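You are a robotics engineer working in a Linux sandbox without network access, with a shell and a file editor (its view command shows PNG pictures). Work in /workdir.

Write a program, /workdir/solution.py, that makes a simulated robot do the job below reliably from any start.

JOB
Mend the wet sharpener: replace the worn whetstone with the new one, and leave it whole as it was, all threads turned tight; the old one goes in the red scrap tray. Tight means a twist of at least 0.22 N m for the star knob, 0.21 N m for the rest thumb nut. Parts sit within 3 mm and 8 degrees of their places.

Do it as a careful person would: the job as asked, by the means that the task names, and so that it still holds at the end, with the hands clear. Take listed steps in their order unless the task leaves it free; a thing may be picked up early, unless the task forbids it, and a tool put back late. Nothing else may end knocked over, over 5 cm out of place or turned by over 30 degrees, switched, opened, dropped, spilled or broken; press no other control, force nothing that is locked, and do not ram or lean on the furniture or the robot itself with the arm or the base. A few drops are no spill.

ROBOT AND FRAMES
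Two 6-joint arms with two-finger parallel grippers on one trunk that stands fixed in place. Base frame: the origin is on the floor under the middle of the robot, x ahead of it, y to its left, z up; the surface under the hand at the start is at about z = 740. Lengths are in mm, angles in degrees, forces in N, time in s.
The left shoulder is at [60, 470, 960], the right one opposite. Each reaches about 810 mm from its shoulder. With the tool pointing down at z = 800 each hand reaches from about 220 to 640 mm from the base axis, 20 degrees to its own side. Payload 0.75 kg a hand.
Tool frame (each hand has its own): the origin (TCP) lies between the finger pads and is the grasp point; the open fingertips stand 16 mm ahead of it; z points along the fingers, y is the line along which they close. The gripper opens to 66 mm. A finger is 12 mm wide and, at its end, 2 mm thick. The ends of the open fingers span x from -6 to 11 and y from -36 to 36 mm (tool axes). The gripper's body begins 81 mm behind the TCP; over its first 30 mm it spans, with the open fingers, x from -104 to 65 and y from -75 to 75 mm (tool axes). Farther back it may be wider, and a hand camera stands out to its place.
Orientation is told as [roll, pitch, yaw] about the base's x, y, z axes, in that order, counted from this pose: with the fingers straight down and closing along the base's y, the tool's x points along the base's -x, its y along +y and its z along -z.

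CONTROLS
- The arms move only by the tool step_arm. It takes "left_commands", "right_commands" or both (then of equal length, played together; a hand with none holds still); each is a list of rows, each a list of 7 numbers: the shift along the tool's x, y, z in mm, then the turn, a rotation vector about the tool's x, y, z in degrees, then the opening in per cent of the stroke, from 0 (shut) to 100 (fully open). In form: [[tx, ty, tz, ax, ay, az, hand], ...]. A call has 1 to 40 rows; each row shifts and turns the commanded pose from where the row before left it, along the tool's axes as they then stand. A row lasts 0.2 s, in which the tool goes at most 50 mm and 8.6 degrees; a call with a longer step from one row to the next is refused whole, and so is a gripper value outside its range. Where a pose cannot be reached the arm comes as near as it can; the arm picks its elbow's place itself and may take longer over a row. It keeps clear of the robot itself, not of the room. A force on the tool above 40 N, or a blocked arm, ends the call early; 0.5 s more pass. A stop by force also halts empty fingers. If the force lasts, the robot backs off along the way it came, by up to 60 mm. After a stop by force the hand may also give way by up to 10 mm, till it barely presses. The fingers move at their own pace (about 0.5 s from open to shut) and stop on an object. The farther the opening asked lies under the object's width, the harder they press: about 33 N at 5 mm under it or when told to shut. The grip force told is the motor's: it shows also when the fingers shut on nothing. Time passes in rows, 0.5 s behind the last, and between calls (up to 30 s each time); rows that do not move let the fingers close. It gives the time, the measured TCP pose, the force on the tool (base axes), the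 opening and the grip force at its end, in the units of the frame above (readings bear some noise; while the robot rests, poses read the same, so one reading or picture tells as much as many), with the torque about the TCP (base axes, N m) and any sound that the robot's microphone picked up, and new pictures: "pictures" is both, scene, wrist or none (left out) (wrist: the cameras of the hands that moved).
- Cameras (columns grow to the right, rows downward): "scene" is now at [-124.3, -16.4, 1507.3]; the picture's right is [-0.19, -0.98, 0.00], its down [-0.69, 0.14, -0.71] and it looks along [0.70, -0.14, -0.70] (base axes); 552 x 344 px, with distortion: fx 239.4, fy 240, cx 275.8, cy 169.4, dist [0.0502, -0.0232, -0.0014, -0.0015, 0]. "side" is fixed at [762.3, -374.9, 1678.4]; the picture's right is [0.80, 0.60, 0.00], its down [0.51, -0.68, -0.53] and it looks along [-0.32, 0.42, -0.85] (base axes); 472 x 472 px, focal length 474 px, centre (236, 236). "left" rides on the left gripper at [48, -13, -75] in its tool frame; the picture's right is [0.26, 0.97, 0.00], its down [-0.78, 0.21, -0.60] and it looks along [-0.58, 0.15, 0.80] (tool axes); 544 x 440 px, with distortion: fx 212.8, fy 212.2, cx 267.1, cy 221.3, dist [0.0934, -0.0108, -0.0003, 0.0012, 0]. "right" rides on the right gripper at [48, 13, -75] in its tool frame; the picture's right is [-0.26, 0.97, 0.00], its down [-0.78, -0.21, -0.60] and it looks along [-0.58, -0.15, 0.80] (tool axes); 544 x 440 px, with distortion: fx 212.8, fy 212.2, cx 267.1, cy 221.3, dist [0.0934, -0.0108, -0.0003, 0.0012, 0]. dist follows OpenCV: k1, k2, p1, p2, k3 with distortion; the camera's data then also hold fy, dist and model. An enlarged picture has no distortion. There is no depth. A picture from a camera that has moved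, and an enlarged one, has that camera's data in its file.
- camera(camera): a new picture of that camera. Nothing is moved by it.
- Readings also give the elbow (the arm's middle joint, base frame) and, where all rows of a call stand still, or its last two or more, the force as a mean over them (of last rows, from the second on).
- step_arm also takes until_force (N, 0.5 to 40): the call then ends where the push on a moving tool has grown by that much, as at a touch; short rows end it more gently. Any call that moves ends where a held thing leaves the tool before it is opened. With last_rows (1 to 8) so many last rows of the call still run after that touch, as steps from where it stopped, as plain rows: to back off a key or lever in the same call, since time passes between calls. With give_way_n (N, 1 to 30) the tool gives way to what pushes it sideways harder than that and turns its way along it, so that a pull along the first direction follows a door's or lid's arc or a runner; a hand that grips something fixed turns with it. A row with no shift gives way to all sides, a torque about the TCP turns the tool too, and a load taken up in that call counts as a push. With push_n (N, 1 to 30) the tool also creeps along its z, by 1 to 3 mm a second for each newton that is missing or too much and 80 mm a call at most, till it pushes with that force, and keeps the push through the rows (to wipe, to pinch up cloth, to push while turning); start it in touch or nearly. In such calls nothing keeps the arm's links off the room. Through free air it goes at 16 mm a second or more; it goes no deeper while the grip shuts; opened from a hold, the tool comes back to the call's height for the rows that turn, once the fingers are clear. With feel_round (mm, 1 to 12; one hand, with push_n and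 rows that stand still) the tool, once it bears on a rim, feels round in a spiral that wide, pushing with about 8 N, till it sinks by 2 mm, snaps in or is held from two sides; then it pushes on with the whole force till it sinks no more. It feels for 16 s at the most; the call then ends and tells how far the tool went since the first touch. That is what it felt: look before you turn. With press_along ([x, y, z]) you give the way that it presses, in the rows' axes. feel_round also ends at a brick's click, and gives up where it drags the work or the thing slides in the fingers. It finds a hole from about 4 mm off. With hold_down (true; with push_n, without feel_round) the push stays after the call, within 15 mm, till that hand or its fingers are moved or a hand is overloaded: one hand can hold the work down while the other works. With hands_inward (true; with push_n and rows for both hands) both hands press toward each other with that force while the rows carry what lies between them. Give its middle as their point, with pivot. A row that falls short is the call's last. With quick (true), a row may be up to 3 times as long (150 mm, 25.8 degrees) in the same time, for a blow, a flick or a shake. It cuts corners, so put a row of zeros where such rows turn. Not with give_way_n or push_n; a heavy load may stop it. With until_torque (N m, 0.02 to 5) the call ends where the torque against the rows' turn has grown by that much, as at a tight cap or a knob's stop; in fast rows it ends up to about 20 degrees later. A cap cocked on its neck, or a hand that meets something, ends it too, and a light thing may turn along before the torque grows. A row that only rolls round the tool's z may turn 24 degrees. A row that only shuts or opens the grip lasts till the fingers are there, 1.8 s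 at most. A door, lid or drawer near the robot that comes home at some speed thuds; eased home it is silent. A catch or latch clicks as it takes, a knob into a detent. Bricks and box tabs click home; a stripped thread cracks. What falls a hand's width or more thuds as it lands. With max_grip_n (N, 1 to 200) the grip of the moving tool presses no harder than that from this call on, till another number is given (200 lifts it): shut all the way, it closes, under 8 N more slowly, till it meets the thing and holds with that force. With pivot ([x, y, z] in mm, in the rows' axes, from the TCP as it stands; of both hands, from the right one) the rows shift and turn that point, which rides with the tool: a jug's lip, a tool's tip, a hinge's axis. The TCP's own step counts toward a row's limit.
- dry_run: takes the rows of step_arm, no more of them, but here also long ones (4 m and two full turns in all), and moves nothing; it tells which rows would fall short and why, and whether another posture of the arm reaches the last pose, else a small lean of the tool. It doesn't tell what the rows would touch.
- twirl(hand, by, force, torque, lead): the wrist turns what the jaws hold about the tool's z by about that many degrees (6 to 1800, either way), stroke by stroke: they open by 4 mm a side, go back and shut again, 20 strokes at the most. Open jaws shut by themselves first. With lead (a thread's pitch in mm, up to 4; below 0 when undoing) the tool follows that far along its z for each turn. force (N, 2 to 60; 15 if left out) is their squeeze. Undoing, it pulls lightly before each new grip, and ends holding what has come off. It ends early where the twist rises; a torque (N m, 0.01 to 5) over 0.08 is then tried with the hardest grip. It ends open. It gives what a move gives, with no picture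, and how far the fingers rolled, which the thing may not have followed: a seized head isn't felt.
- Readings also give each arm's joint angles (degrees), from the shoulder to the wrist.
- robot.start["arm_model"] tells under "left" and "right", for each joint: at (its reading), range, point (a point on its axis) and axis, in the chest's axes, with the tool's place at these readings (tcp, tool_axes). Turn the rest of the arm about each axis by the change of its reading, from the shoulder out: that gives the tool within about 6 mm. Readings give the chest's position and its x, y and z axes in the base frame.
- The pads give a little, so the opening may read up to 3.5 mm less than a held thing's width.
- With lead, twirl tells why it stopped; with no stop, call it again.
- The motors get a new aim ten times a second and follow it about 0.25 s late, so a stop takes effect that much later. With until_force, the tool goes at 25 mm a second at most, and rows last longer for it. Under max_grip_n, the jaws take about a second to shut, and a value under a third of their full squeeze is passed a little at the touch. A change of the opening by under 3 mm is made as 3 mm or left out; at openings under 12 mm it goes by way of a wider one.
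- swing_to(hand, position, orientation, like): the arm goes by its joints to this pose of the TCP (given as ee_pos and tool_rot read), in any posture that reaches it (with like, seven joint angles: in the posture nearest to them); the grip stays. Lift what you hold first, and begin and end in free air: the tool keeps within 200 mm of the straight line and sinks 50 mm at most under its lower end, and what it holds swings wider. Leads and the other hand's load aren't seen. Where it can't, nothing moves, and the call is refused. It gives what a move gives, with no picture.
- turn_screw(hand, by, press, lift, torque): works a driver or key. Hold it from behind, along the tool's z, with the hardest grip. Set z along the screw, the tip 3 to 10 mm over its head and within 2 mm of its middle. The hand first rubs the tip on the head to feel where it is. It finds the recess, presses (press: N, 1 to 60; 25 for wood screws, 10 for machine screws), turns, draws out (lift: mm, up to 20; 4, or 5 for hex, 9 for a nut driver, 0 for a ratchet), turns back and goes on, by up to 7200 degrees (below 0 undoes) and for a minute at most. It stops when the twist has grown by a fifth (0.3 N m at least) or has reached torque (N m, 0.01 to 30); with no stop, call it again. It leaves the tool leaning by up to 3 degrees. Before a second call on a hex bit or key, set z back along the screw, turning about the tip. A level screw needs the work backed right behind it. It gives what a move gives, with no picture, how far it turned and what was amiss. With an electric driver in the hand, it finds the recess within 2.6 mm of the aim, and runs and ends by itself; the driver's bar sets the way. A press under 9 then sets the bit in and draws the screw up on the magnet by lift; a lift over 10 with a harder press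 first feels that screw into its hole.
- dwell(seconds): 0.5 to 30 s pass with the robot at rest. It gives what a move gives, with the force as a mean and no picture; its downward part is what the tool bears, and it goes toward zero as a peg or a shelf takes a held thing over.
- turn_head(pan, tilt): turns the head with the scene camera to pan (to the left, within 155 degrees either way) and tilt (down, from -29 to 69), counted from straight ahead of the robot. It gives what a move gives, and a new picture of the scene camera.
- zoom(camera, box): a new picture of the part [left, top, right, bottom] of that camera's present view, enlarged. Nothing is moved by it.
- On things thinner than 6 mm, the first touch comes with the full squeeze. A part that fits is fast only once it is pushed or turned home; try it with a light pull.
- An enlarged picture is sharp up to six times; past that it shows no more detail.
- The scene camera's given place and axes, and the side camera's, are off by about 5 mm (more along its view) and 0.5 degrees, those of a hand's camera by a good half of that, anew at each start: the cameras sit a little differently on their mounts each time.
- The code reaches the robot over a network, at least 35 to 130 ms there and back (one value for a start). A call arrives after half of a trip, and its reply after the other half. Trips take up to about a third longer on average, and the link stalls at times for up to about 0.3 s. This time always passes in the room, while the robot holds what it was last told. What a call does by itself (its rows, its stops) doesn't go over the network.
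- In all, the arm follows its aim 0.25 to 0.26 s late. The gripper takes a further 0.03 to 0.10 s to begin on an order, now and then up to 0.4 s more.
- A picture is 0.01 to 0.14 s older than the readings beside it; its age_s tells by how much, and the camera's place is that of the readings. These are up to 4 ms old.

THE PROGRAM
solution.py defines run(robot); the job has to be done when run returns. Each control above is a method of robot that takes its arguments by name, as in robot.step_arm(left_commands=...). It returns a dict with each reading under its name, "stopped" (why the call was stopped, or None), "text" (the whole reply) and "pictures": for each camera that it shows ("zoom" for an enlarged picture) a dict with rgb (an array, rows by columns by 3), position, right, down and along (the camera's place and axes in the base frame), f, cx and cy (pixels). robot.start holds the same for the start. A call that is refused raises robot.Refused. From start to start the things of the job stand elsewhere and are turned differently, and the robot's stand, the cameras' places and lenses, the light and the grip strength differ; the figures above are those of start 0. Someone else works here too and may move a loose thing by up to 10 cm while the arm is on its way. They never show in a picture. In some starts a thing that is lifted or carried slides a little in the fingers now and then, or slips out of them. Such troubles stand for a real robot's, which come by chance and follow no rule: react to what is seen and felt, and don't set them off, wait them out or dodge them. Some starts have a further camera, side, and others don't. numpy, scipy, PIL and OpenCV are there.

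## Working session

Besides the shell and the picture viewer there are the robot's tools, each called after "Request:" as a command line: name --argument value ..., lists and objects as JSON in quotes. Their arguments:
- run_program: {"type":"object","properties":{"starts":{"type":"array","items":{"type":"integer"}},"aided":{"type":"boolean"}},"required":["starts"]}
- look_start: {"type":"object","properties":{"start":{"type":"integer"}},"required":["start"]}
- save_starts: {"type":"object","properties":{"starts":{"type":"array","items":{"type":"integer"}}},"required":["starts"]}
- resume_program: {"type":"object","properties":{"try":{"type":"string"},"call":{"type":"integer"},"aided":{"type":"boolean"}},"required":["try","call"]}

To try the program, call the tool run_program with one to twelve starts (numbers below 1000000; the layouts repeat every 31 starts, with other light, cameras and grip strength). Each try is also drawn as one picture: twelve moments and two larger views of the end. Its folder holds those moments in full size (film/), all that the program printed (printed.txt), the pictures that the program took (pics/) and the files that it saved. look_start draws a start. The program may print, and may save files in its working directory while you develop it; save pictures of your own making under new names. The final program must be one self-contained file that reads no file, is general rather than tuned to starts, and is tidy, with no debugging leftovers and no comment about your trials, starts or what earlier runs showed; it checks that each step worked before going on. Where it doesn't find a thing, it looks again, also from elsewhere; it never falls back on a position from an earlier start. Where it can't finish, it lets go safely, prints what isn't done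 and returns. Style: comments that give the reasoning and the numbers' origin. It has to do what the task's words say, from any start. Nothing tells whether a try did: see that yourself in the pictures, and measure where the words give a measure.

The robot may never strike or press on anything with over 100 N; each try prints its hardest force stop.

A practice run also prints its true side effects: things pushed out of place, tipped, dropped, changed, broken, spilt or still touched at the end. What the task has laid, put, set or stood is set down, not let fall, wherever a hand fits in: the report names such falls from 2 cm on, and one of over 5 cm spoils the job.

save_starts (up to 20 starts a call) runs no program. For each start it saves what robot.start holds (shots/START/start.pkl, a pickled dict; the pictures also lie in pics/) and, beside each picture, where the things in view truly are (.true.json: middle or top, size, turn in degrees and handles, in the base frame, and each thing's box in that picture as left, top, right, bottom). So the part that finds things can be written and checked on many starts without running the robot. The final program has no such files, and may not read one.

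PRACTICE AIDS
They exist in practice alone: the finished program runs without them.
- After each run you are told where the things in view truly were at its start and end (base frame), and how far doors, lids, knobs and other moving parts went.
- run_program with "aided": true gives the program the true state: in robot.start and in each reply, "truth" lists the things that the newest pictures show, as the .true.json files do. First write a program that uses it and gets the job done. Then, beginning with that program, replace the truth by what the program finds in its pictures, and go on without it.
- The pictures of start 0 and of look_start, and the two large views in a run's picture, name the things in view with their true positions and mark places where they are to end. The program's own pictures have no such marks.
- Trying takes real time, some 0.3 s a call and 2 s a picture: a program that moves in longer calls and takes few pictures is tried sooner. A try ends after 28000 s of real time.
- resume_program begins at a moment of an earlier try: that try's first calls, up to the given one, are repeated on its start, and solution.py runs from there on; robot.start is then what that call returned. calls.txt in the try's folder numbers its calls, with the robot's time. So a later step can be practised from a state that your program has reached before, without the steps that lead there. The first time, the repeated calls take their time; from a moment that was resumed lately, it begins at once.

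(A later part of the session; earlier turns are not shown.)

```bash
cd /workdir; cat src/8_*.py
```

```text
# -------------------------------------------------------------------------------------- the job

PITCH = 1.25        # of the M8 threads
LOOSE = 7           # a nut or the knob is free, and rests on its thread's start, this far up
STROKE = 288        # four lobes of the knob; the wrist has 350 degrees
# A bore catches its pin from about 1.2 mm off. After a miss, the aim goes round in two rings,
# each beginning along the tool's x, where its camera is least sure.
RETRIES = [(0, 0), (0, 0), (1.4, 0), (-1.4, 0), (0, 1.3), (0, -1.3),
           (2.6, 0), (-2.6, 0), (1.4, 2), (-1.4, -2), (1.4, -2), (-1.4, 2)]


class Job:
    def __init__(self, robot):
        self.bench = Bench(robot)
        self.hands = [Hand(robot, side, self.bench) for side in ("left", "right")]
        self.hand = None        # the one over the board; the other waits
        self.part = None        # the one that it works on
        self.looks = []         # the tool's poses from which a part has been sought

    def steps(self):
        """The steps in the leaflet's order, each as its words, its method and any arguments."""
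        bench = self.bench
        yield "find the sharpener", self.survey
        yield "find the scrap tray", bench.search_board, bench.tray
        yield "find the new stone", bench.find_new_stone
        for hand in self.hands:
            yield f"calibrate the {hand.drive.side} hand", self.calibrate, hand
        for part in bench.in_the_way:
            yield f"take off the {part.name}", self.lay_aside, part
        yield "put the worn stone in the scrap tray", self.scrap, bench.worn
        for part in [bench.new, *reversed(bench.in_the_way)]:
            if part.tight:
                yield f"fit and tighten the {part.name}", self.fasten, part
            else:
                yield f"fit the {part.name}", self.refit, part

    def persist(self, words, method, *arguments):
        for attempt in range(6):
            try:
                if attempt:
                    self.recover()
                return method(*arguments)
            except Trouble as trouble:
                print(f"Trying to {words}: {trouble}.")
        raise GiveUp("no attempt worked")

    def recover(self):
        """After a trouble, lay aside what the hand holds for a fresh grip, get the hand clear, and
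        see afresh where and how the part lies."""
        hand, part = self.hand, self.part
        if hand and hand.holds():
            # If no stand will do, it goes back where it came from.
            self.put(part, lambda hand: self.stands(part)(hand) + [(99, part.pose)])
        elif hand and hand.held:
            hand.let_go()
        elif hand:
            hand.drive.set_jaws(np.clip(hand.drive.gap + 8, hand.drive.opening, Drive.STROKE))
        if hand:
            hand.move(up(hand.tool, 30), free=False)
        if part:
            self.search(part)

    def finish(self):
        """Leave both hands empty and clear of the work."""
        hand = self.hand
        if hand and not hand.holds():
            self.part = None
        try:
            if hand and (hand.held or hand.drive.opening == 0):
                self.persist("let go", self.recover)
        except GiveUp:
            if hand.held:       # lower it till something bears it
                hand.slide(hand.tool, 0, TABLE - hand.tool[2, 3], 4)
                hand.let_go()
        self.use(None)

    # ---- getting ready

    def survey(self):
        for drive in (hand.drive for hand in self.hands):
            way = drive.arm.idle - drive.q
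            drive.follow([drive.q + share * way for share in eased(np.abs(way).max() / 4)])
        self.bench.find_sharpener()

    def use(self, hand):
        if self.hand not in (None, hand):
            self.hand.withdraw()
        self.hand = hand

    def calibrate(self, hand):
        """Look at the sharpener from well above it. Turning the hand between the looks tells the
        errors of the arm from those of the camera's mount."""
        self.use(hand)
        for x, y, z, yaw in ((-80, 100, 235, -35), (-90, 20, 220, 25), (-10, 140, 215, -90)):
            hand.travel(down((x, y * hand.arm.sign, z), yaw * hand.arm.sign))
            hand.look()
        if not (hand.calibrated and hand.knows_fingers):
            raise Trouble("its camera does not make out the sharpener and the fingers")

    # ---- choosing hand, grip and place
    # Places are given as a function of the hand: a list of prices and poses, cheapest first.

    def stands(self, part):
        return lambda hand: self.bench.stands(part, hand.arm.sign)

    def clearings(self, part, lie, places):
        """Places all over the board for the part to lie like that, priced by how well a hand
        could go on from there: to turn it farther up, or else to take it to the places."""
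        reliefs, places = self.reliefs(part), lru_cache(places)
        if toppled(lie):
            onward = [(hand, grip) for hand, grip in product(self.hands, part.turning)
                      if max((T @ grip)[2, 2] for T in (lie, part.next_lie(lie))) < -0.6]
        else:
            onward = [(hand, grip) for hand, grip in product(self.hands, part.grips)
                      if self.best_place(hand, part, grip, places(hand), reliefs)[0] < np.inf]
        spots = lattice(spaced(-90, 150, 24), spaced(-360, 360, 24), [0])
        turns = [at(yaw=yaw) @ lie for yaw in range(0, 360, 30)]
        priced = [(min(hand.strain(pose @ grip, part, 6, reliefs) for hand, grip in onward), pose)
                  for pose in self.bench.free_poses(part, spots, turns, 6) if onward]
        priced = sorted((pair for pair in priced if pair[0] < np.inf), key=first)
        return lambda hand: priced

    def reliefs(self, part):
        held = self.hand and self.hand.held
        return [self.bench.relief(part, margin) for margin in (0 if held else 2, 9)]

    def best_place(self, hand, part, grip, places, reliefs):
        best, choice = np.inf, None
        for price, pose in places:
            if price > best:
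                break
            price += hand.strain(pose @ grip, part, part.guided(pose) + 6, reliefs)
            if price < best:
                best, choice = price, pose
        return best, choice

    def plan(self, part, places):
        """The hand and the grip that best take the part to one of the places; None if neither
        hand reaches both ends. The part's pose is spun to the like-looking one that is meant."""
        reliefs, best, choice = self.reliefs(part), np.inf, None
        starts = [(0, part.pose @ spin) for spin in part.spins]
        places = lru_cache(places)
        for hand, grip in product(self.hands, part.turning if toppled(part.pose) else part.grips):
            price, start = self.best_place(hand, part, grip, starts, reliefs)
            if price < best:
                price += self.best_place(hand, part, grip, places(hand), reliefs)[0]
                price += hand is not self.hand
            if price < best:
                best, choice, part.pose = price, (hand, grip), start
        return choice

    # ---- finding a part

    def regard(self, part, distance, span):
        """Point a hand at the part's place from that far, and tell what may be the part."""
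        centre = apply(part.pose, part.middle)
        centre[2] = self.bench.relief(part, 6).under(centre[None])[0] + part.middle[2]
        reliefs = self.reliefs(None)
        tools = [down(centre, yaw, pitch) @ frame(place=-distance * EZ)
                 for yaw in range(0, 360, 30) for pitch in range(-40, 41, 10)]
        # A look that is repeated should be from elsewhere.
        price, hand, tool = min(
            ((hand.strain(tool, part, 0, reliefs) + 3 * (hand is not self.hand)
              + 2 * sum(length(offset(tool, past).reshape(2, 3)).max() < 35 for past in self.looks),
              hand, tool) for hand, tool in product(self.hands, tools)), key=first)
        if price == np.inf:
            return []
        self.use(hand)
        self.looks.append(tool)
        hand.drive.opening = Drive.STROKE
        hand.travel(tool)
        return self.bench.candidates(hand.look(), part, centre, 2 * [span], hand.riders())

    def search(self, part):
        """Find a part that has fallen or been moved: roughly from high over its last place, or
        else from the head; then from close by, which shows how it lies. Shadows and grooves can
        match a small part by up to three quarters, so a weaker match counts only if it stays the
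        best."""
        last, seen = part.pose, []
        for from_head in (False, True):
            if from_head:
                self.use(None)
            fits = self.bench.board_candidates(part) if from_head else self.regard(part, 170, MOVED)
            for guess in distinct(fits)[:3]:
                part.pose = guess
                fits = self.regard(part, min(170, 30 + 2 * part.radius), 20)
                if self.bench.choose(part, fits, 0.78):
                    return
                seen += fits[:1]
            part.pose = last
        if not self.bench.choose(part, sorted(seen, key=lambda fitted: -fitted[1].share)):
            raise Trouble(f"the {part.name} is not to be seen")

    def find(self, part):
        """Tells whether the part showed where the hand is, without a search."""
        if self.bench.locate(self.hand.look(), part, self.hand.riders()):
            return True
        self.search(part)
        return False

    # ---- carrying

    def hover(self, part, places):
        """Bring a hand over the part, till it lies where the grip was planned. Returns that."""
        self.part = part
        for _ in range(4):
            choice = self.plan(part, places)
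            if choice is None:
                return None
            hand, grip = choice
            self.use(hand)
            hand.drive.opening = part.opening
            hand.travel(up(part.pose @ grip, part.height + 12))
            if self.find(part):
                miss = hand.miss(up(part.pose @ grip, part.height + 12))
                if (length(miss.reshape(2, 3)) < 9).all():
                    return grip
        raise Trouble("it does not lie where it was seen")

    def pick(self, part, places):
        """Take the part and lift it free. False if no hand can take it to the places."""
        if part.threaded:
            self.undo(part)
        grip = self.hover(part, places)
        if grip is None:
            return False
        hand = self.hand
        hand.settle(up(part.pose @ grip, part.height + 6), 1.5)
        if not hand.slide(part.pose @ grip, part.height + 6, 4, 12):
            raise Trouble("the fingers came down on something")
        if not self.bench.locate(hand.look(), part, hand.riders()):
            raise Trouble("it is not between the fingers")
        hand.settle(part.pose @ grip, 0.9)
        hand.take(part, grip)
        start = hand.tool
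        if not hand.slide(start, 0, part.guided(part.pose) + 7, 5):
            hand.move(start, free=False)
            hand.let_go()
            part.threaded = bool(part.tight and part.guided(part.pose))
            raise Trouble("it does not come free")
        return True

    def approach(self, part, places):
        """Bring the held part over the best of the places, and return that. Over the board it
        stays higher than any loose thing till a look has shown that none has been moved."""
        hand = self.hand
        for _ in range(4):
            _, place = self.best_place(hand, part, inverse(hand.inhand), places(hand),
                                       self.reliefs(part))
            if place is None:
                break
            height = max(part.guided(place) + 14, 45 - place[2, 3])
            hand.travel(up(place @ inverse(hand.inhand), height))
            view = hand.look()
            hand.see_held(view)
            if place[2, 3] >= DECK or not self.bench.any_moved(view, place, part, hand.riders()):
                return place
        raise Trouble("the hand cannot get it there as it holds it")

    def put(self, part, places):
        """Set the held part down at the best of the places, and see where it has come to lie."""
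        hand = self.hand
        place = self.approach(part, places)
        depth = part.guided(place)
        for retry in RETRIES if depth else RETRIES[:2]:
            aim = frame(place=apply(at(yaw=heading(hand.tool[:, 0])), (*retry, 0))) @ place
            hand.settle(up(aim @ inverse(hand.inhand), depth + 5), 1.5)
            if depth:
                hand.see_held(hand.look())
                hand.settle(up(aim @ inverse(hand.inhand), depth + 4), 0.8)
            # The last step presses lightly, so that the part surely stands before it is let go.
            line = aim @ inverse(hand.inhand)
            hand.slide(line, depth + 4, -1.5, 3.5)
            if hand.miss(line)[2] > (-2.5 if depth else -4):
                break
            hand.slide(hand.tool, 0, hand.miss(line)[2] + depth + 6, 5)
        else:
            raise Trouble("it does not go down into its place")
        hand.let_go()
        hand.slide(hand.tool, 0, part.height + 12, 15)
        self.find(part)

    def bring(self, part, places):
        """Tells whether a hand could take the part to one of the places, and has done so."""
        if not self.pick(part, places):
            return False
        self.put(part, places)
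        return True

    def carry(self, part, places):
        """Bring the part to the places, if need be by way of others: a toppled one is turned up
        a quarter turn at a time, and from a clearing another grip or hand may reach farther."""
        for _ in range(7):
            lie = part.lie_at(part.pose)[0]
            if toppled(lie):
                if self.bring(part, self.clearings(part, part.next_lie(lie), places)):
                    continue
            elif self.bring(part, places):
                if not toppled(part.pose):
                    return
                continue
            if not self.bring(part, self.clearings(part, lie if toppled(lie) else np.eye(4), places)):
                break
        raise GiveUp(f"neither hand can bring the {part.name} to its place")

    def lay_aside(self, part):
        if not self.bench.stands_free(part):
            self.carry(part, self.stands(part))

    def scrap(self, part):
        tray = self.bench.tray
        self.carry(part, lambda hand: [(0, up(tray.pose, TRAY_FLOOR) @ spin) for spin in part.spins])
        inside = apply(inverse(tray.pose), part.pose[:3, 3])
        if np.abs(inside[:2]).max() > 26 or tilt(part.pose) > 6:
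            raise Trouble("it does not lie flat in the tray")

    def refit(self, part):
        place = up(part.seat, LOOSE if part.tight else 0)
        self.carry(part, lambda hand: [(0, place @ spin) for spin in part.spins])
        miss = offset(part.pose, place)
        if length(miss[:3]) > 2.8 or tilt(part.pose) > 4 or part.period == 360 and abs(miss[5]) > 6:
            raise Trouble("it does not sit in its place")

    def fasten(self, part):
        if not part.threaded:
            self.refit(part)
        self.tighten(part)

    # ---- threads

    def over_thread(self, part):
        """Bring a hand round the part, with its wrist in the middle of its range. Returns the
        tool's pose there; it is the same at any height of the part, as the pads are long enough."""
        centre = up(part.seat, min(part.grips, key=tilt)[2, 3])[:3, 3]
        # The hand at work keeps on, unless it would be much stretched and the other one less so.
        hand = min(self.hands, key=lambda hand: (
            max(Hand.EASY, length(hand.wrist(down(centre)))) + 2 * (hand is not self.hand)))
        self.part = part

        def axis():
            yaws = heading(part.pose[:, 0]) + 90 + np.arange(0, 360, 36)
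            poses = [hand.within_reach(down(centre, yaw)) for yaw in yaws]
            return min(poses, key=lambda pose: abs(hand.joints(pose)[5]))

        def go_over():
            self.use(hand)
            hand.drive.opening = part.opening
            hand.travel(up(axis(), part.height + 12))

        go_over()
        if not self.find(part):
            go_over()
        if length((part.pose - part.seat)[:2, 3]) > 3 or toppled(part.pose):
            part.threaded = False
            raise Trouble("it is not on its thread")
        if tilt(axis()) > 6:
            raise GiveUp(f"neither hand can stand straight over the {part.name}")
        hand.settle(up(axis(), part.height + 8), 1.5)
        if not hand.slide(axis(), part.height + 8, 2, 12):
            raise Trouble("the fingers came down on something")
        hand.look()
        part.untouched = False
        return axis()

    def angle(self, axis):
        """How far the hand is turned about the thread."""
        hand = self.hand
        return hand.arm.sign * (hand.joints(axis) - hand.drive.q)[5]

    def wind(self, axis, angle):
        """Turn the open hand to that angle about the thread, and centre it there."""
        hand = self.hand
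        if length(hand.wrist(axis)) > Hand.EASY:        # or a finger may dip beside the tool rest
            hand.move(up(axis @ at(yaw=self.angle(axis)), 6), free=False)
        if hand.drive.roll(angle - self.angle(axis), until_torque=0.25):
            raise Trouble("a finger caught on something")
        hand.settle(axis @ at(yaw=angle), 1.0)

    def stroke(self, part, axis, way, **options):
        """One turn of the wrist with the part. Tells whether the twist ended it."""
        drive = self.hand.drive
        self.wind(axis, -way * STROKE / 2)
        self.hand.shut_on(part)
        stopped = drive.roll(way * STROKE, **options)
        if abs(drive.gap - part.width) > 5:
            raise Trouble("it has slipped out of the fingers")
        drive.set_jaws(part.opening)
        return stopped

    def risen(self, part, axis):
        """How far the part stands over its seat, as seen from just above it."""
        self.wind(axis, 0)
        self.hand.slide(axis, 0, part.height + 12, 15)
        self.find(part)
        rise = (part.pose - part.seat)[2, 3]
        part.threaded = rise < LOOSE - 2
        return rise

    def undo(self, part):
        axis = self.over_thread(part)
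        turns = max(0, part.seat[2, 3] + LOOSE - part.pose[2, 3]) / PITCH + 1
        for _ in range(int(np.ceil(turns * 360 / STROKE))):
            self.stroke(part, axis, -1)
        part.pose = at(*part.seat[:3, 3] + LOOSE * EZ, heading(part.pose[:, 0]))
        self.risen(part, axis)
        if part.threaded:
            raise Trouble("it has not come up its thread")

    def tighten(self, part):
        axis = self.over_thread(part)
        hand, drive = self.hand, self.hand.drive
        # A stop comes a quarter of a second late, so the last turn before the seat goes slowly.
        # In quick rows the wrist's own drag can show as 0.12 N m.
        part.threaded = True
        quick = ((part.pose - part.seat)[2, 3] / PITCH - 0.8) * 360 / STROKE
        for count in range(int(quick) + 5):
            if self.stroke(part, axis, 1, step=24 if count + 1 < quick else 8, until_torque=0.22):
                break
        # Grip afresh with room to turn on, a whole number of the knob's lobes back.
        self.wind(axis, self.angle(axis) % 72 - 72)
        drive.roll(-6)
        drive.roll(6, step=2)
        friction, twists = drive.twist, []
        hand.shut_on(part)
        # The twist grows by about 0.02 N m a degree, till the pads slip at about 0.35.
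        while len(twists) < 25 and max(twists, default=0) < 1.5 * part.tight:
            drive.roll(2)
            twists.append(friction - drive.twist)
        drive.relax()
        drive.set_jaws(part.opening)
        part.pose = at(*part.seat[:3, 3], heading(part.pose[:, 0]))
        if self.risen(part, axis) > 2.5 or max(twists) < 1.15 * part.tight:
            raise Trouble("it is not tight on its seat")


def run(robot):
    job = Job(robot)
    steps = list(job.steps())
    try:
        while steps:
            job.persist(*steps[0])
            steps.pop(0)
    except (GiveUp, robot.Refused) as reason:
        print(f"Giving up: {reason}. Not done: {'; '.join(step[0] for step in steps)}.")
    try:
        job.finish()
    except (GiveUp, Trouble, robot.Refused) as reason:
        print(f"The hand is not clear of the work: {reason}.")
```

```bash
cd /workdir; ls runs/033_start87 | head; cat runs/033_start87/printed.txt | tail -30; cat dev/hooks.py; cat dev/watch.py; cat dev/opt.py; ls t
```

```text
calls.txt
ck0.pkl
ck1.pkl
ck10.pkl
ck2.pkl
ck3.pkl
ck4.pkl
ck5.pkl
ck6.pkl
ck7.pkl
204 Trying to take off the right thumb nut: the fingers missed the right thumb nut.
218 Trying to take off the right thumb nut: the fingers missed the right thumb nut.
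249 Trying to take off the right thumb nut: forced drop.
411 Trying to take off the stone flange: stopped in row 11 (left hand): the force on the tool passed its limit at 41 N (the readings are from after the stop); the commanded pose is now the measured one.
414 Trying to take off the stone flange: stopped in row 11 (left hand): the force on the tool passed its limit at 42 N (the readings are from after the stop); the commanded pose is now the measured one.
417 Trying to take off the stone flange: stopped in row 11 (left hand): the force on the tool passed its limit at 40 N (the readings are from after the stop); the commanded pose is now the measured one.
420 Trying to take off the stone flange: stopped in row 11 (left hand): the force on the tool passed its limit at 43 N (the readings are from after the stop); the commanded pose is now the measured one.
423 Trying to take off the stone flange: stopped in row 11 (left hand): the force on the tool passed its limit at 48 N (the readings are from after the stop); the commanded pose is now the measured one.
426 Trying to take off the stone flange: stopped in row 10 (left hand): the force on the tool passed its limit at 42 N (the readings are from after the stop); the commanded pose is now the measured one.
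426 Giving up: no attempt worked. Not done: take off the stone flange; put the worn stone in the scrap tray; fit the new stone; fit the stone flange; fit and tighten the star knob; fit the tool rest; fit and tighten the right thumb nut; fit and tighten the left thumb nut; fit the drip feeder.
429 Trying to let go: stopped in row 11 (left hand): the force on the tool passed its limit at 41 N (the readings are from after the stop); the commanded pose is now the measured one.
432 Trying to let go: stopped in row 11 (left hand): the force on the tool passed its limit at 43 N (the readings are from after the stop); the commanded pose is now the measured one.
436 Trying to let go: stopped in row 2 (left hand): the force on the tool passed its limit at 46 N (the readings are from after the stop); the commanded pose is now the measured one.
439 Trying to let go: stopped in row 11 (left hand): the force on the tool passed its limit at 52 N (the readings are from after the stop); the commanded pose is now the measured one.
442 Trying to let go: stopped in row 10 (left hand): the force on the tool passed its limit at 43 N (the readings are from after the stop); the commanded pose is now the measured one.
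445 Trying to let go: stopped in row 11 (left hand): the force on the tool passed its limit at 48 N (the readings are from after the stop); the commanded pose is now the measured one.
451 END t 772.4 wall 1418 cpu 60


# ================= DEBUG HOOKS
import pickle as _pk, time as _time, traceback as _tb, io as _io
np.set_printoptions(precision=2, suppress=True, linewidth=220)
RESUME=None; UNTIL=None; VERB=0
class D: calls=0; log=[]; truth=[]; origin=None; job=None; pic=None; t=0; last=None; fits=[]
_dbg=open('dbg.txt','w'); _print=print
def say(*a): _print(f'{D.calls:4d}',*[np.round(x,2) if isinstance(x,(np.ndarray,float)) else x for x in a],flush=True,file=_dbg)
def print(*a): _print(D.calls,*a,flush=True); say('!!!',*a)
class Spy:
    def __init__(s,robot): s._r=robot; s.start=robot.start; s.Refused=robot.Refused
    def __getattr__(s,name):
        def call(**kw):
            r=getattr(s._r,name)(**kw); D.calls+=1; D.t=r.get('time_s',D.t); D.last=r
            if r.get('pictures'):
                D.truth=r.get('truth') or []; D.pic=list(r['pictures'].values())[0]
            if r['stopped']: say('STOPPED',r['stopped'])
            odd=[l for l in r['text'].split('\n') if l and 'joints allow' not in l and not l.startswith(('left_','right_','chest','head','time_s','truth','stops so far','stopped'))]
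            if odd and name=='step_arm' and not r.get('pictures'): say('TEXT',' | '.join(odd)[:300])
            return r
        return call
NAMES={'drip feeder':'drip feeder','left thumb nut':'rest thumb nut','right thumb nut':'rest thumb nut','tool rest':'tool rest','star knob':'star knob','stone flange':'stone flange','worn stone':'worn whetstone','new stone':'new whetstone','scrap tray':'red scrap tray'}
def vs_truth(part,pose):
    if D.origin is None: return ''
    c=apply(pose,(-22 if 'feeder' in part.name else 0,0,part.height/2))
    T=[t for t in D.truth if t['name']==NAMES[part.name] and 'centre' in t]
    if not T: return 'no truth'
    t=min(T,key=lambda t:length(t['centre']-D.origin-c))
    e=c-(t['centre']-D.origin)
    return f"err {e.round(1)} yaw {heading(pose[:,0]):.1f}/{t['yaw']+90} tilt {tilt(pose):.1f}/{t['tilt']}"+(' BAD' if length(e)>4 else '')
def wrap(cls,name):
    def deco(f):
        old=getattr(cls,name); setattr(cls,name,lambda *a,**k:f(old,*a,**k))
    return deco
_match=match
def match(*a,**k):
    m=_match(*a,**k); D.fits.append(m); return m
def keep(kind,view,hand=None):
    b=D.job.bench; pic=dict(D.pic); buf=_io.BytesIO()
    pic['rgb']=cv2.imencode('.png',pic['rgb'])[1]
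    D.log.append(dict(call=D.calls,kind=kind,pic=pic,pose=view.pose.copy(),truth=D.truth,origin=D.origin,parts={p.name:(p.pose,p.untouched) for p in b.parts},
        **(dict(tool=hand.tool,gap=hand.drive.gap,held=hand.held and hand.held.name,inhand=hand.inhand,side=hand.drive.side,q=hand.drive.q) if hand else {})))
@wrap(Hand,'look')
def _(old,h):
    was=h.camera(h.errors); knew=h.knows_fingers; v=old(h); m=D.fits[-1]
    if not knew: say('  fingers',D.fits[-2].share,D.fits[-2].count,h.errors[6:12])
    say('  look',h.drive.side[0],float(m.share),m.count,'innov',offset(m.move,np.eye(4),apply(h.tool,h.point)),'at',apply(h.tool,h.point).round(0)); keep('look',v,h); return v
@wrap(Hand,'see_held')
def _(old,h,v):
    was=h.inhand; g=h.gripped
    try: old(h,v)
    finally:
        m=D.fits[-1]; say('  held',h.held.name,float(m.share),m.count,offset(h.inhand,was),'SLID' if h.gripped is not g else '',vs_truth(h.held,h.tool@h.inhand)); D.log[-1]['inhand2']=h.inhand
@wrap(Bench,'overview')
def _(old,b,*a):
    v=old(b,*a); keep('zoom',v); return v
_accept=Bench.accept
def _acc(part,pose,found,*a):
    was=part.pose; ok=_accept(part,pose,found,*a)
    say('  seen' if ok else '  UNSEEN',part.name,float(found.share),found.count,pose[:3,3],vs_truth(part,pose)); D.log[-1].setdefault('seen',[]).append((part.name,pose,ok)); return ok
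Bench.accept=staticmethod(_acc)
@wrap(Hand,'settle')
def _(old,h,goal,tol):
    n=D.calls; first=h.miss(goal)
    try: old(h,goal,tol)
    finally:
        if D.calls>n and (VERB or tol!=1.0 or D.calls>n+3): say('  settle',D.calls-n,'tol',tol,first[:3],'->',h.miss(goal))
@wrap(Hand,'slide')
def _(old,h,line,a,b,step):
    out=[]; ok=True; zs=spaced(a,b,step); z=a
    for z0,z in zip(zs,zs[1:]):
        ok=old(h,line,z0,z,99); e=h.miss(up(line,z)); out.append(f'{z:.0f}:({e[0]:.1f},{e[1]:.1f},{e[2]:.1f})')
        if not ok: break
    say('  slide',ok,*out,'rot',h.miss(up(line,z))[3:],'F',h.drive.reply[h.drive.side+'_wrist_force']); return ok
@wrap(Hand,'travel')
def _(old,h,goal):
    old(h,goal); say('  travel',goal[:3,3].round(0),'tilt',round(tilt(goal)),'yaw',round(heading(-goal[:,0])),'miss',h.miss(goal),'bias',h.drive.bias,'play',h.drive.extra_play)
@wrap(Hand,'take')
def _(old,h,part,g):
    old(h,part,g); say('  took',part.name,h.drive.gap,h.drive.reply[h.drive.side+'_grasp_force'],h.inhand[:3,3])
@wrap(Drive,'roll')
def _(old,d,angle,step=24,**k):
    r=old(d,angle,step,**k)
    if abs(angle)<10 or r: say('   roll',angle,'q5',d.q[5],'twist',float(d.twist),'gap',d.gap)
    return r
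@wrap(Drive,'follow')
def _(old,d,path,free=True,**k):
    q0=d.q; old(d,path,free,**k); D.moves.append((D.calls,d.side,q0,path[-1],d.q,free,d.weight,d.load_point,d.bias.copy(),d.extra_play.copy(),d.arm.joints(d.command),len(path)))
D.moves=[]
def snapshot(job):
    b=job.bench
    return dict(calls=D.calls,origin=D.origin,start=D.start,hand=job.hands.index(job.hand) if job.hand else None,bench={k:getattr(b,k) for k in('robot_base','head_base')},
      scene=b.scene and {k:v for k,v in b.scene.__dict__.items() if k!='lab'},parts=[(p.pose,p.untouched) for p in b.parts],
      hands=[({k:v for k,v in h.__dict__.items() if k not in('drive','bench','arm','held')},{k:v for k,v in h.drive.__dict__.items() if k not in('robot','arm','reply')}) for h in job.hands])
def restore(job,s):
    b=job.bench; b.__dict__.update(s['bench']); b.scene=View.__new__(View); b.scene.__dict__.update(s['scene'])
    for p,(pose,u) in zip(b.parts,s['parts']): p.pose,p.untouched=pose,u
    for h,(a,d) in zip(job.hands,s['hands']): h.__dict__.update(a); h.drive.__dict__.update(d)
    job.hand=None if s['hand'] is None else job.hands[s['hand']]; D.calls=s['calls']; D.origin=s['origin']
class Halt(Exception): pass
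@wrap(Job,'steps')
def _(old,job):
    D.job=job; steps=list(old(job)); D.index={s[0]:i for i,s in enumerate(steps)}
    if RESUME: restore(job,D.saved); steps=steps[D.saved['step']:]
    return steps
@wrap(Job,'persist')
def _(old,job,words,*a):
    i=D.index.get(words)
    if i is not None:
        _pk.dump({**snapshot(job),'step':i},open(f'ck{i}.pkl','wb'))
        if UNTIL is not None and i>=UNTIL: raise Halt
    say('=====',i,words,'t',D.t,'wall',round(_time.time()-D.t0),'cpu',round(_time.process_time())); return old(job,words,*a)
_run=run
def run(robot):
    D.t0=_time.time(); spy=Spy(robot)
    if RESUME: D.saved=_pk.load(open('/workdir/runs/'+RESUME,'rb')); spy.start=D.saved['start']
    D.start={k:v for k,v in spy.start.items() if k!='truth'}; D.start['pictures']={k:{**p,'rgb':p['rgb'][:8,:8]} for k,p in spy.start['pictures'].items()}
    for t in ([] if RESUME else robot.start.get('truth') or []):
        if t['name']=='wet sharpener': D.origin=np.array([t['centre'][0]-25,t['centre'][1],752.])
    try: (globals().get('EXPERIMENT') or _run)(spy)
    except Halt: pass
    except Exception: print(_tb.format_exc())
    print('END t',D.t,'wall',round(_time.time()-D.t0),'cpu',round(_time.process_time())); _pk.dump(D.log,open('log.pkl','wb')); _pk.dump(D.moves,open('moves.pkl','wb'))

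@wrap(Job,'plan')
def _(old,job,part,places):
    t=_time.process_time(); c=old(job,part,places)
    if toppled(part.pose) or c is None or _time.process_time()-t>3: say('  plan',part.name,'cpu',round(_time.process_time()-t),'lie',part.pose[2,:3],c and (c[0].drive.side,(part.pose@c[1])[:3,2],c[1][:3,2]))
    return c
@wrap(Bench,'candidates')
def _(old,b,view,part,centre,span,*a):
    t=_time.process_time(); f=old(b,view,part,centre,span,*a); seen=[]
    for pose,m in f:
        if len(seen)<3 and not any(abs(pose[2,2]-p[2,2])<.3 and length((pose-p)[:3,3])<6 for p,_ in seen): seen.append((pose,m))
    if part.name not in('scrap tray','new stone') or part.pose is None or span[0]<100: say('  cands',part.name,'cpu',round(_time.process_time()-t),[(round(merit(s)),round(float(s[1].share),2),s[0][:3,3].round().tolist(),round(np.degrees(np.arccos(np.clip(s[0][2,2],-1,1))))) for s in seen],'TRUE',[((np.array(t['centre'])-D.origin).round().tolist(),t['tilt']) for t in D.truth if t['name']==NAMES[part.name] and 'centre' in t])
    return f

UNTIL=None; VERB=0; SEED=0
SLIPS={'drip feeder':.15,'left thumb nut':.2,'right thumb nut':.2,'star knob':.35,'stone flange':.25,'tool rest':.2,'worn stone':.2,'new stone':.25}
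a.py
attitude.py
cand.py
col.py
common.py
crops.py
false.py
fp.py
held.py
inhand.py
load.py
loc.py
mask.py
moved.py
moves.py
pics.py
plan.py
reach.py
reach2.py
replay.py
replay2.py
resid.py
rest.py
scene.py
show.py
srch.py
sub.py
sweep.py
turnplan.py
```

```bash
cd /workdir; cat t/moved.py; cat t/common.py; cat t/pics.py; cat dev/slip.py
```

```text
# offline: any_moved on logged looks with a held part low over the board
exec(open('/workdir/t/common.py').read())
for run in sys.argv[1:]:
  for e in load(run):
    if e.get('held') and e['tool'][2,3]<80:
        b,v,P,riders=scene_of(e); held=P[e['held']]; place=riders[1].pose.copy(); place[2,3]=0
        fits=[]; old=Bench.accept
        def acc(part,pose,found,*a): ok=old(part,pose,found,*a); fits.append((part.name[:4],round(found.share,2),found.count,ok,pose[:3,3].round())); return ok
        b.accept=acc; t0=time.time(); r=b.any_moved(v,place,held,riders); print(run,e['call'],e['held'],r,round(time.time()-t0,1),fits)
import sys,pickle,json,time,glob,os
sys.dont_write_bytecode=True
exec(''.join(open(f).read() for f in sorted(glob.glob('/workdir/'+os.environ.get('SRC','src')+'/[1-8]_*.py'))))
from PIL import Image,ImageDraw
np.set_printoptions(precision=2,suppress=True,linewidth=200)
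def draw(rgb,view,bodies,others=(),zoom=2,col=(255,0,255),im=None):
    if im is None: im=cv2.resize(rgb,None,fx=zoom,fy=zoom,interpolation=cv2.INTER_CUBIC)
    o=Outline(view,bodies,list(others),spacing=3)
    for u,t in zip(o.pixels,o.tones):
        q=np.round((u+.5)*zoom-.5).astype(int); im[max(q[1],0):q[1]+max(1,int(zoom)//2+1),max(q[0],0):q[0]+max(1,int(zoom)//2+1)]=col if t.any() else (0,255,255)
    return im
def sheet(ims,cols,out='/workdir/v/a.png',labels=None):
    w=max(i.shape[1] for i in ims);h=max(i.shape[0] for i in ims); W=Image.new('RGB',(w*cols,h*((len(ims)+cols-1)//cols)))
    for k,i in enumerate(ims):
        i=Image.fromarray(i)
        if labels: ImageDraw.Draw(i).text((4,4),str(labels[k]),fill=(255,255,0))
        W.paste(i,(k%cols*w,k//cols*h))
    W.save(out)
def start(n):
    s=pickle.load(open(f'/workdir/shots/{n}/start.pkl','rb')); T=json.load(open(f'/workdir/shots/{n}/pics/000_side.true.json'))['things']
    c=[t for t in T if t['name']=='stone flange'][0]['centre']; return s,np.array([c[0],c[1],752.])
class Fake:
    Refused=KeyError
    def __init__(s,start): s.start=start
def load(run):
    L=pickle.load(open(f'/workdir/runs/{run}/log.pkl','rb'))
    if run=='030_start37': L=[e for e in L if e['call']<787]
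    for e in L: e['pic']['rgb']=cv2.imdecode(e['pic']['rgb'],1)
    return L
def scene_of(e):
    """bench, view and riders as they were at a log entry"""
    b=Bench(None)
    for p in b.parts: p.pose,p.untouched=e['parts'][p.name]
    v=View(e['pic']); v.pose=e['pose']; P={p.name:p for p in b.parts}; riders=[]
    if 'tool' in e:
        riders=[fingers(e['gap']).moved(e['tool'])]
        if e['held']: riders.append(Body(P[e['held']].shapes,e['tool']@e.get('inhand2',e['inhand'])))
    return b,v,P,riders
def job_at(run,step):
    s=pickle.load(open(f'/workdir/runs/{run}/ck{step}.pkl','rb')); job=Job(Fake(s['start'])); b=job.bench
    b.__dict__.update(s['bench']); b.scene=View.__new__(View); b.scene.__dict__.update(s['scene'])
    for p,(pose,u) in zip(b.parts,s['parts']): p.pose,p.untouched=pose,u
    for h,(a,d) in zip(job.hands,s['hands']): h.__dict__.update(a); h.drive.__dict__.update(d)
    job.hand=None if s['hand'] is None else job.hands[s['hand']]; return job
# pics.py RUN call... [RUN call...]: whole pictures with the believed parts drawn
exec(open('/workdir/t/inhand.py').read().split("if __name__")[0])
ims=[];lab=[]
for it in sys.argv[1:]:
    if 'start' in it: L={e['call']:e for e in load(it)}; run=it; continue
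    k=min(L,key=lambda c:abs(c-int(it))); e=L[k]; b,v,Q,riders=scene_of(e)
    ims.append(draw(e['pic']['rgb'],v,[p for p in b.parts if p.pose is not None and not p.untouched and p.name!=e.get('held')],riders+[SHARPENER],zoom=1) if os.environ.get('DRAW') else e['pic']['rgb']); lab.append(f'{run[-2:]} {k}')
sheet(ims,3,labels=lab)

# forced slips early in a carry, as the real ones come
D.rng=None; D.cut=None; D.slipped={}
@wrap(Job,'approach')
def _(old,job,part,places):
    if D.rng is None: D.rng=np.random.default_rng(int(abs(np.sum(D.start['left_ee_pos'])+np.sum(D.start['right_ee_pos']))*10)+SEED)
    key=(part.name,job.bench.worn.pose[2,3]<50)
    if key not in D.slipped:
        D.slipped[key]=1
        if D.rng.random()<SLIPS[part.name]: D.cut=int(D.rng.integers(5,11) if D.rng.random()<.7 else D.rng.integers(11,25)); D.what=part.name
    return old(job,part,places)
@wrap(Drive,'follow')
def _(old,d,path,free=True,**k):
    if D.cut is None: return old(d,path,free,**k)
    n,D.cut=D.cut,None; old(d,path[:n],False); d.set_jaws(min(66,d.gap+5)); say('DROPPED',D.what,D.job.hand.tool[:3,3],n,len(path)); d.robot.dwell(seconds=.5); d.set_jaws(0)
    raise Trouble('forced drop')
```

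```bash
cd /workdir; grep -n "=====\|!!!\|UNSEEN\|BAD" runs/033_start87/dbg.txt | head -60; sed -n '/ 39[0-9] /,/ 414 /p' runs/033_start87/dbg.txt | cut -c1-220 | head -50
```

```text
1:   0 ===== 0 find the sharpener t 0 wall 1 cpu 1
2:   4 ===== 1 find the scrap tray t 13.2 wall 27 cpu 3
6:   6 ===== 2 find the new stone t 13.2 wall 66 cpu 16
10:   8 ===== 3 calibrate the left hand t 13.2 wall 78 cpu 18
18:  14 ===== 4 calibrate the right hand t 46.8 wall 105 cpu 19
27:  21 ===== 5 take off the drip feeder t 70.0 wall 138 cpu 20
47:  57 ===== 6 take off the left thumb nut t 140.6 wall 243 cpu 26
70: 129   UNSEEN new stone 0.04 2 [ 31.34 275.97  12.32] err [-53.5   0.7   0.3] yaw 0.0/0.0 tilt 1.7/0 BAD
76: 138 ===== 7 take off the right thumb nut t 274.3 wall 510 cpu 31
95: 204 !!! Trying to take off the right thumb nut: the fingers missed the right thumb nut.
110: 218 !!! Trying to take off the right thumb nut: the fingers missed the right thumb nut.
117: 224   seen right thumb nut 1.0 58 [ -45.79 -100.67  132.47] err [ 1.8 -5.8  4.5] yaw 0.0/127.0 tilt 4.2/0 BAD
130: 249 !!! Trying to take off the right thumb nut: forced drop.
137: 256   seen right thumb nut 0.95 57 [ -78.14 -242.      1.84] err [-2.3 -4.8  1.8] yaw 0.0/126.0 tilt 1.8/0 BAD
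138: 256 ===== 8 take off the tool rest t 464.9 wall 852 cpu 47
159: 287 ===== 9 take off the star knob t 515.1 wall 924 cpu 49
190: 388 ===== 10 take off the stone flange t 667.8 wall 1161 cpu 52
207: 411 !!! Trying to take off the stone flange: stopped in row 11 (left hand): the force on the tool passed its limit at 41 N (the readings are from after the stop); the commanded pose is now the measured one.
214: 414 !!! Trying to take off the stone flange: stopped in row 11 (left hand): the force on the tool passed its limit at 42 N (the readings are from after the stop); the commanded pose is now the measured one.
221: 417 !!! Trying to take off the stone flange: stopped in row 11 (left hand): the force on the tool passed its limit at 40 N (the readings are from after the stop); the commanded pose is now the measured one.
228: 420 !!! Trying to take off the stone flange: stopped in row 11 (left hand): the force on the tool passed its limit at 43 N (the readings are from after the stop); the commanded pose is now the measured one.
235: 423 !!! Trying to take off the stone flange: stopped in row 11 (left hand): the force on the tool passed its limit at 48 N (the readings are from after the stop); the commanded pose is now the measured one.
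242: 426 !!! Trying to take off the stone flange: stopped in row 10 (left hand): the force on the tool passed its limit at 42 N (the readings are from after the stop); the commanded pose is now the measured one.
243: 426 !!! Giving up: no attempt worked. Not done: take off the stone flange; put the worn stone in the scrap tray; fit the new stone; fit the stone flange; fit and tighten the star knob; fit the tool rest; fit and tighten the right thumb nut; fit and tighten the left thumb nut; fit the drip feeder.
244: 426 ===== None let go t 730.4 wall 1295 cpu 56
251: 429 !!! Trying to let go: stopped in row 11 (left hand): the force on the tool passed its limit at 41 N (the readings are from after the stop); the commanded pose is now the measured one.
258: 432 !!! Trying to let go: stopped in row 11 (left hand): the force on the tool passed its limit at 43 N (the readings are from after the stop); the commanded pose is now the measured one.
265: 436 !!! Trying to let go: stopped in row 2 (left hand): the force on the tool passed its limit at 46 N (the readings are from after the stop); the commanded pose is now the measured one.
272: 439 !!! Trying to let go: stopped in row 11 (left hand): the force on the tool passed its limit at 52 N (the readings are from after the stop); the commanded pose is now the measured one.
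279: 442 !!! Trying to let go: stopped in row 10 (left hand): the force on the tool passed its limit at 43 N (the readings are from after the stop); the commanded pose is now the measured one.
286: 445 !!! Trying to let go: stopped in row 11 (left hand): the force on the tool passed its limit at 48 N (the readings are from after the stop); the commanded pose is now the measured one.
289: 451 !!! END t 772.4 wall 1418 cpu 60
 390   travel [  2.  -1. 153.] tilt 0 yaw -15 miss [-0.11  0.49 -0.43  0.14  0.18 -0.09] bias [ 0.29  0.04  0.4   0.09 -0.23  0.38] play [ 0.07  0.1   0.06 -0.11  0.04  0.14]
 391   look l 0.95 1010 innov [ 0.23  0.38  0.42  0.03 -0.01 -0.01] at [  0.  -1. 141.]
 391   seen stone flange 0.94 101 [  0.55   0.12 104.17] err [ 0.5  0.1 -0.8] yaw -15.0/0.0 tilt 0.6/0
 392   settle 1 tol 1.5 [ 0.12  0.72 -5.9 ] -> [-0.56  0.22  2.05  0.28  0.3   0.45]
 394   slide True 12:(0.5,-1.5,1.1) 4:(0.6,-1.3,-1.0) rot [-0.57 -0.58 -0.11] F [0.1, 0.0, 1.9]
 395   look l 0.95 1018 innov [-0.08  0.01 -0.05 -0.01 -0.1   0.  ] at [ -1.   3. 120.]
 395   seen stone flange 0.94 101 [  0.74   0.07 104.1 ] err [ 0.7  0.1 -0.9] yaw -15.0/0.0 tilt 0.2/0
 397   settle 2 tol 0.9 [ 2.23 -2.76 -5.31] -> [-0.76 -0.06 -0.25  0.09  0.07  0.01]
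 399   took stone flange 24.2 32.9 [ 2.14  0.   21.06]
 407   slide True 5:(-0.6,0.7,1.2) 9:(-0.6,0.8,1.8) 14:(-1.2,1.7,-1.5) 18:(-1.3,1.8,-1.3) 23:(-1.0,1.4,-0.3) 28:(-0.9,1.2,0.7) 32:(-0.8,1.1,-1.2) 37:(-0.3,0.9,-0.3) rot [ 0.19  0.12 -0.02] F [-0.4, -0.6, -2.2]
 409   travel [-92. 187.  66.] tilt 0 yaw 15 miss [-0.25  1.02 -0.49  0.18  0.19  0.19] bias [ 0.3  -0.13  0.47  0.1  -0.29  0.05] play [ 0.07  0.1   0.06 -0.12  0.03  0.12]
 410   look l 0.0 0 innov [0. 0. 0. 0. 0. 0.] at [-95. 187.  45.]
 410   held stone flange 0.76 93 [ 0.6   0.18 -0.29  0.14  0.05 -0.  ]  err [-0.   0.7 -0.1] yaw 14.7/30.0 tilt 0.2/0
 410   seen new stone 0.92 106 [ 84.77 276.04  11.75] err [-0.3  1.  -0.3] yaw 0.0/0.0 tilt 0.4/0
 411 STOPPED stopped in row 11 (left hand): the force on the tool passed its limit at 41 N (the readings are from after the stop); the commanded pose is now the measured one
 411   settle 1 tol 1.5 [  2.04  -0.67 -39.91] -> [ -0.5    1.69 -10.66   0.03  -0.19  -0.1 ]
 411 !!! Trying to take off the stone flange: stopped in row 11 (left hand): the force on the tool passed its limit at 41 N (the readings are from after the stop); the commanded pose is now the measured one.
 412   travel [-91. 186.  66.] tilt 0 yaw 15 miss [ 0.37 -1.06  2.18 -0.09 -0.19 -0.28] bias [ 0.29 -0.11  0.48  0.1  -0.29  0.05] play [ 0.07  0.11  0.07 -0.12  0.02  0.12]
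 413   look l 0.0 0 innov [0. 0. 0. 0. 0. 0.] at [-94. 187.  43.]
 413   held stone flange 0.8 97 [ 0.07 -0.   -0.06  0.13  0.12 -0.  ]  err [0.5 0.5 0.4] yaw 15.2/31.0 tilt 0.3/0
 413   seen new stone 0.87 99 [ 85.09 276.11  12.02] err [0.  1.1 0. ] yaw 0.0/0.0 tilt 0.4/0
 414 STOPPED stopped in row 11 (left hand): the force on the tool passed its limit at 42 N (the readings are from after the stop); the commanded pose is now the measured one
```

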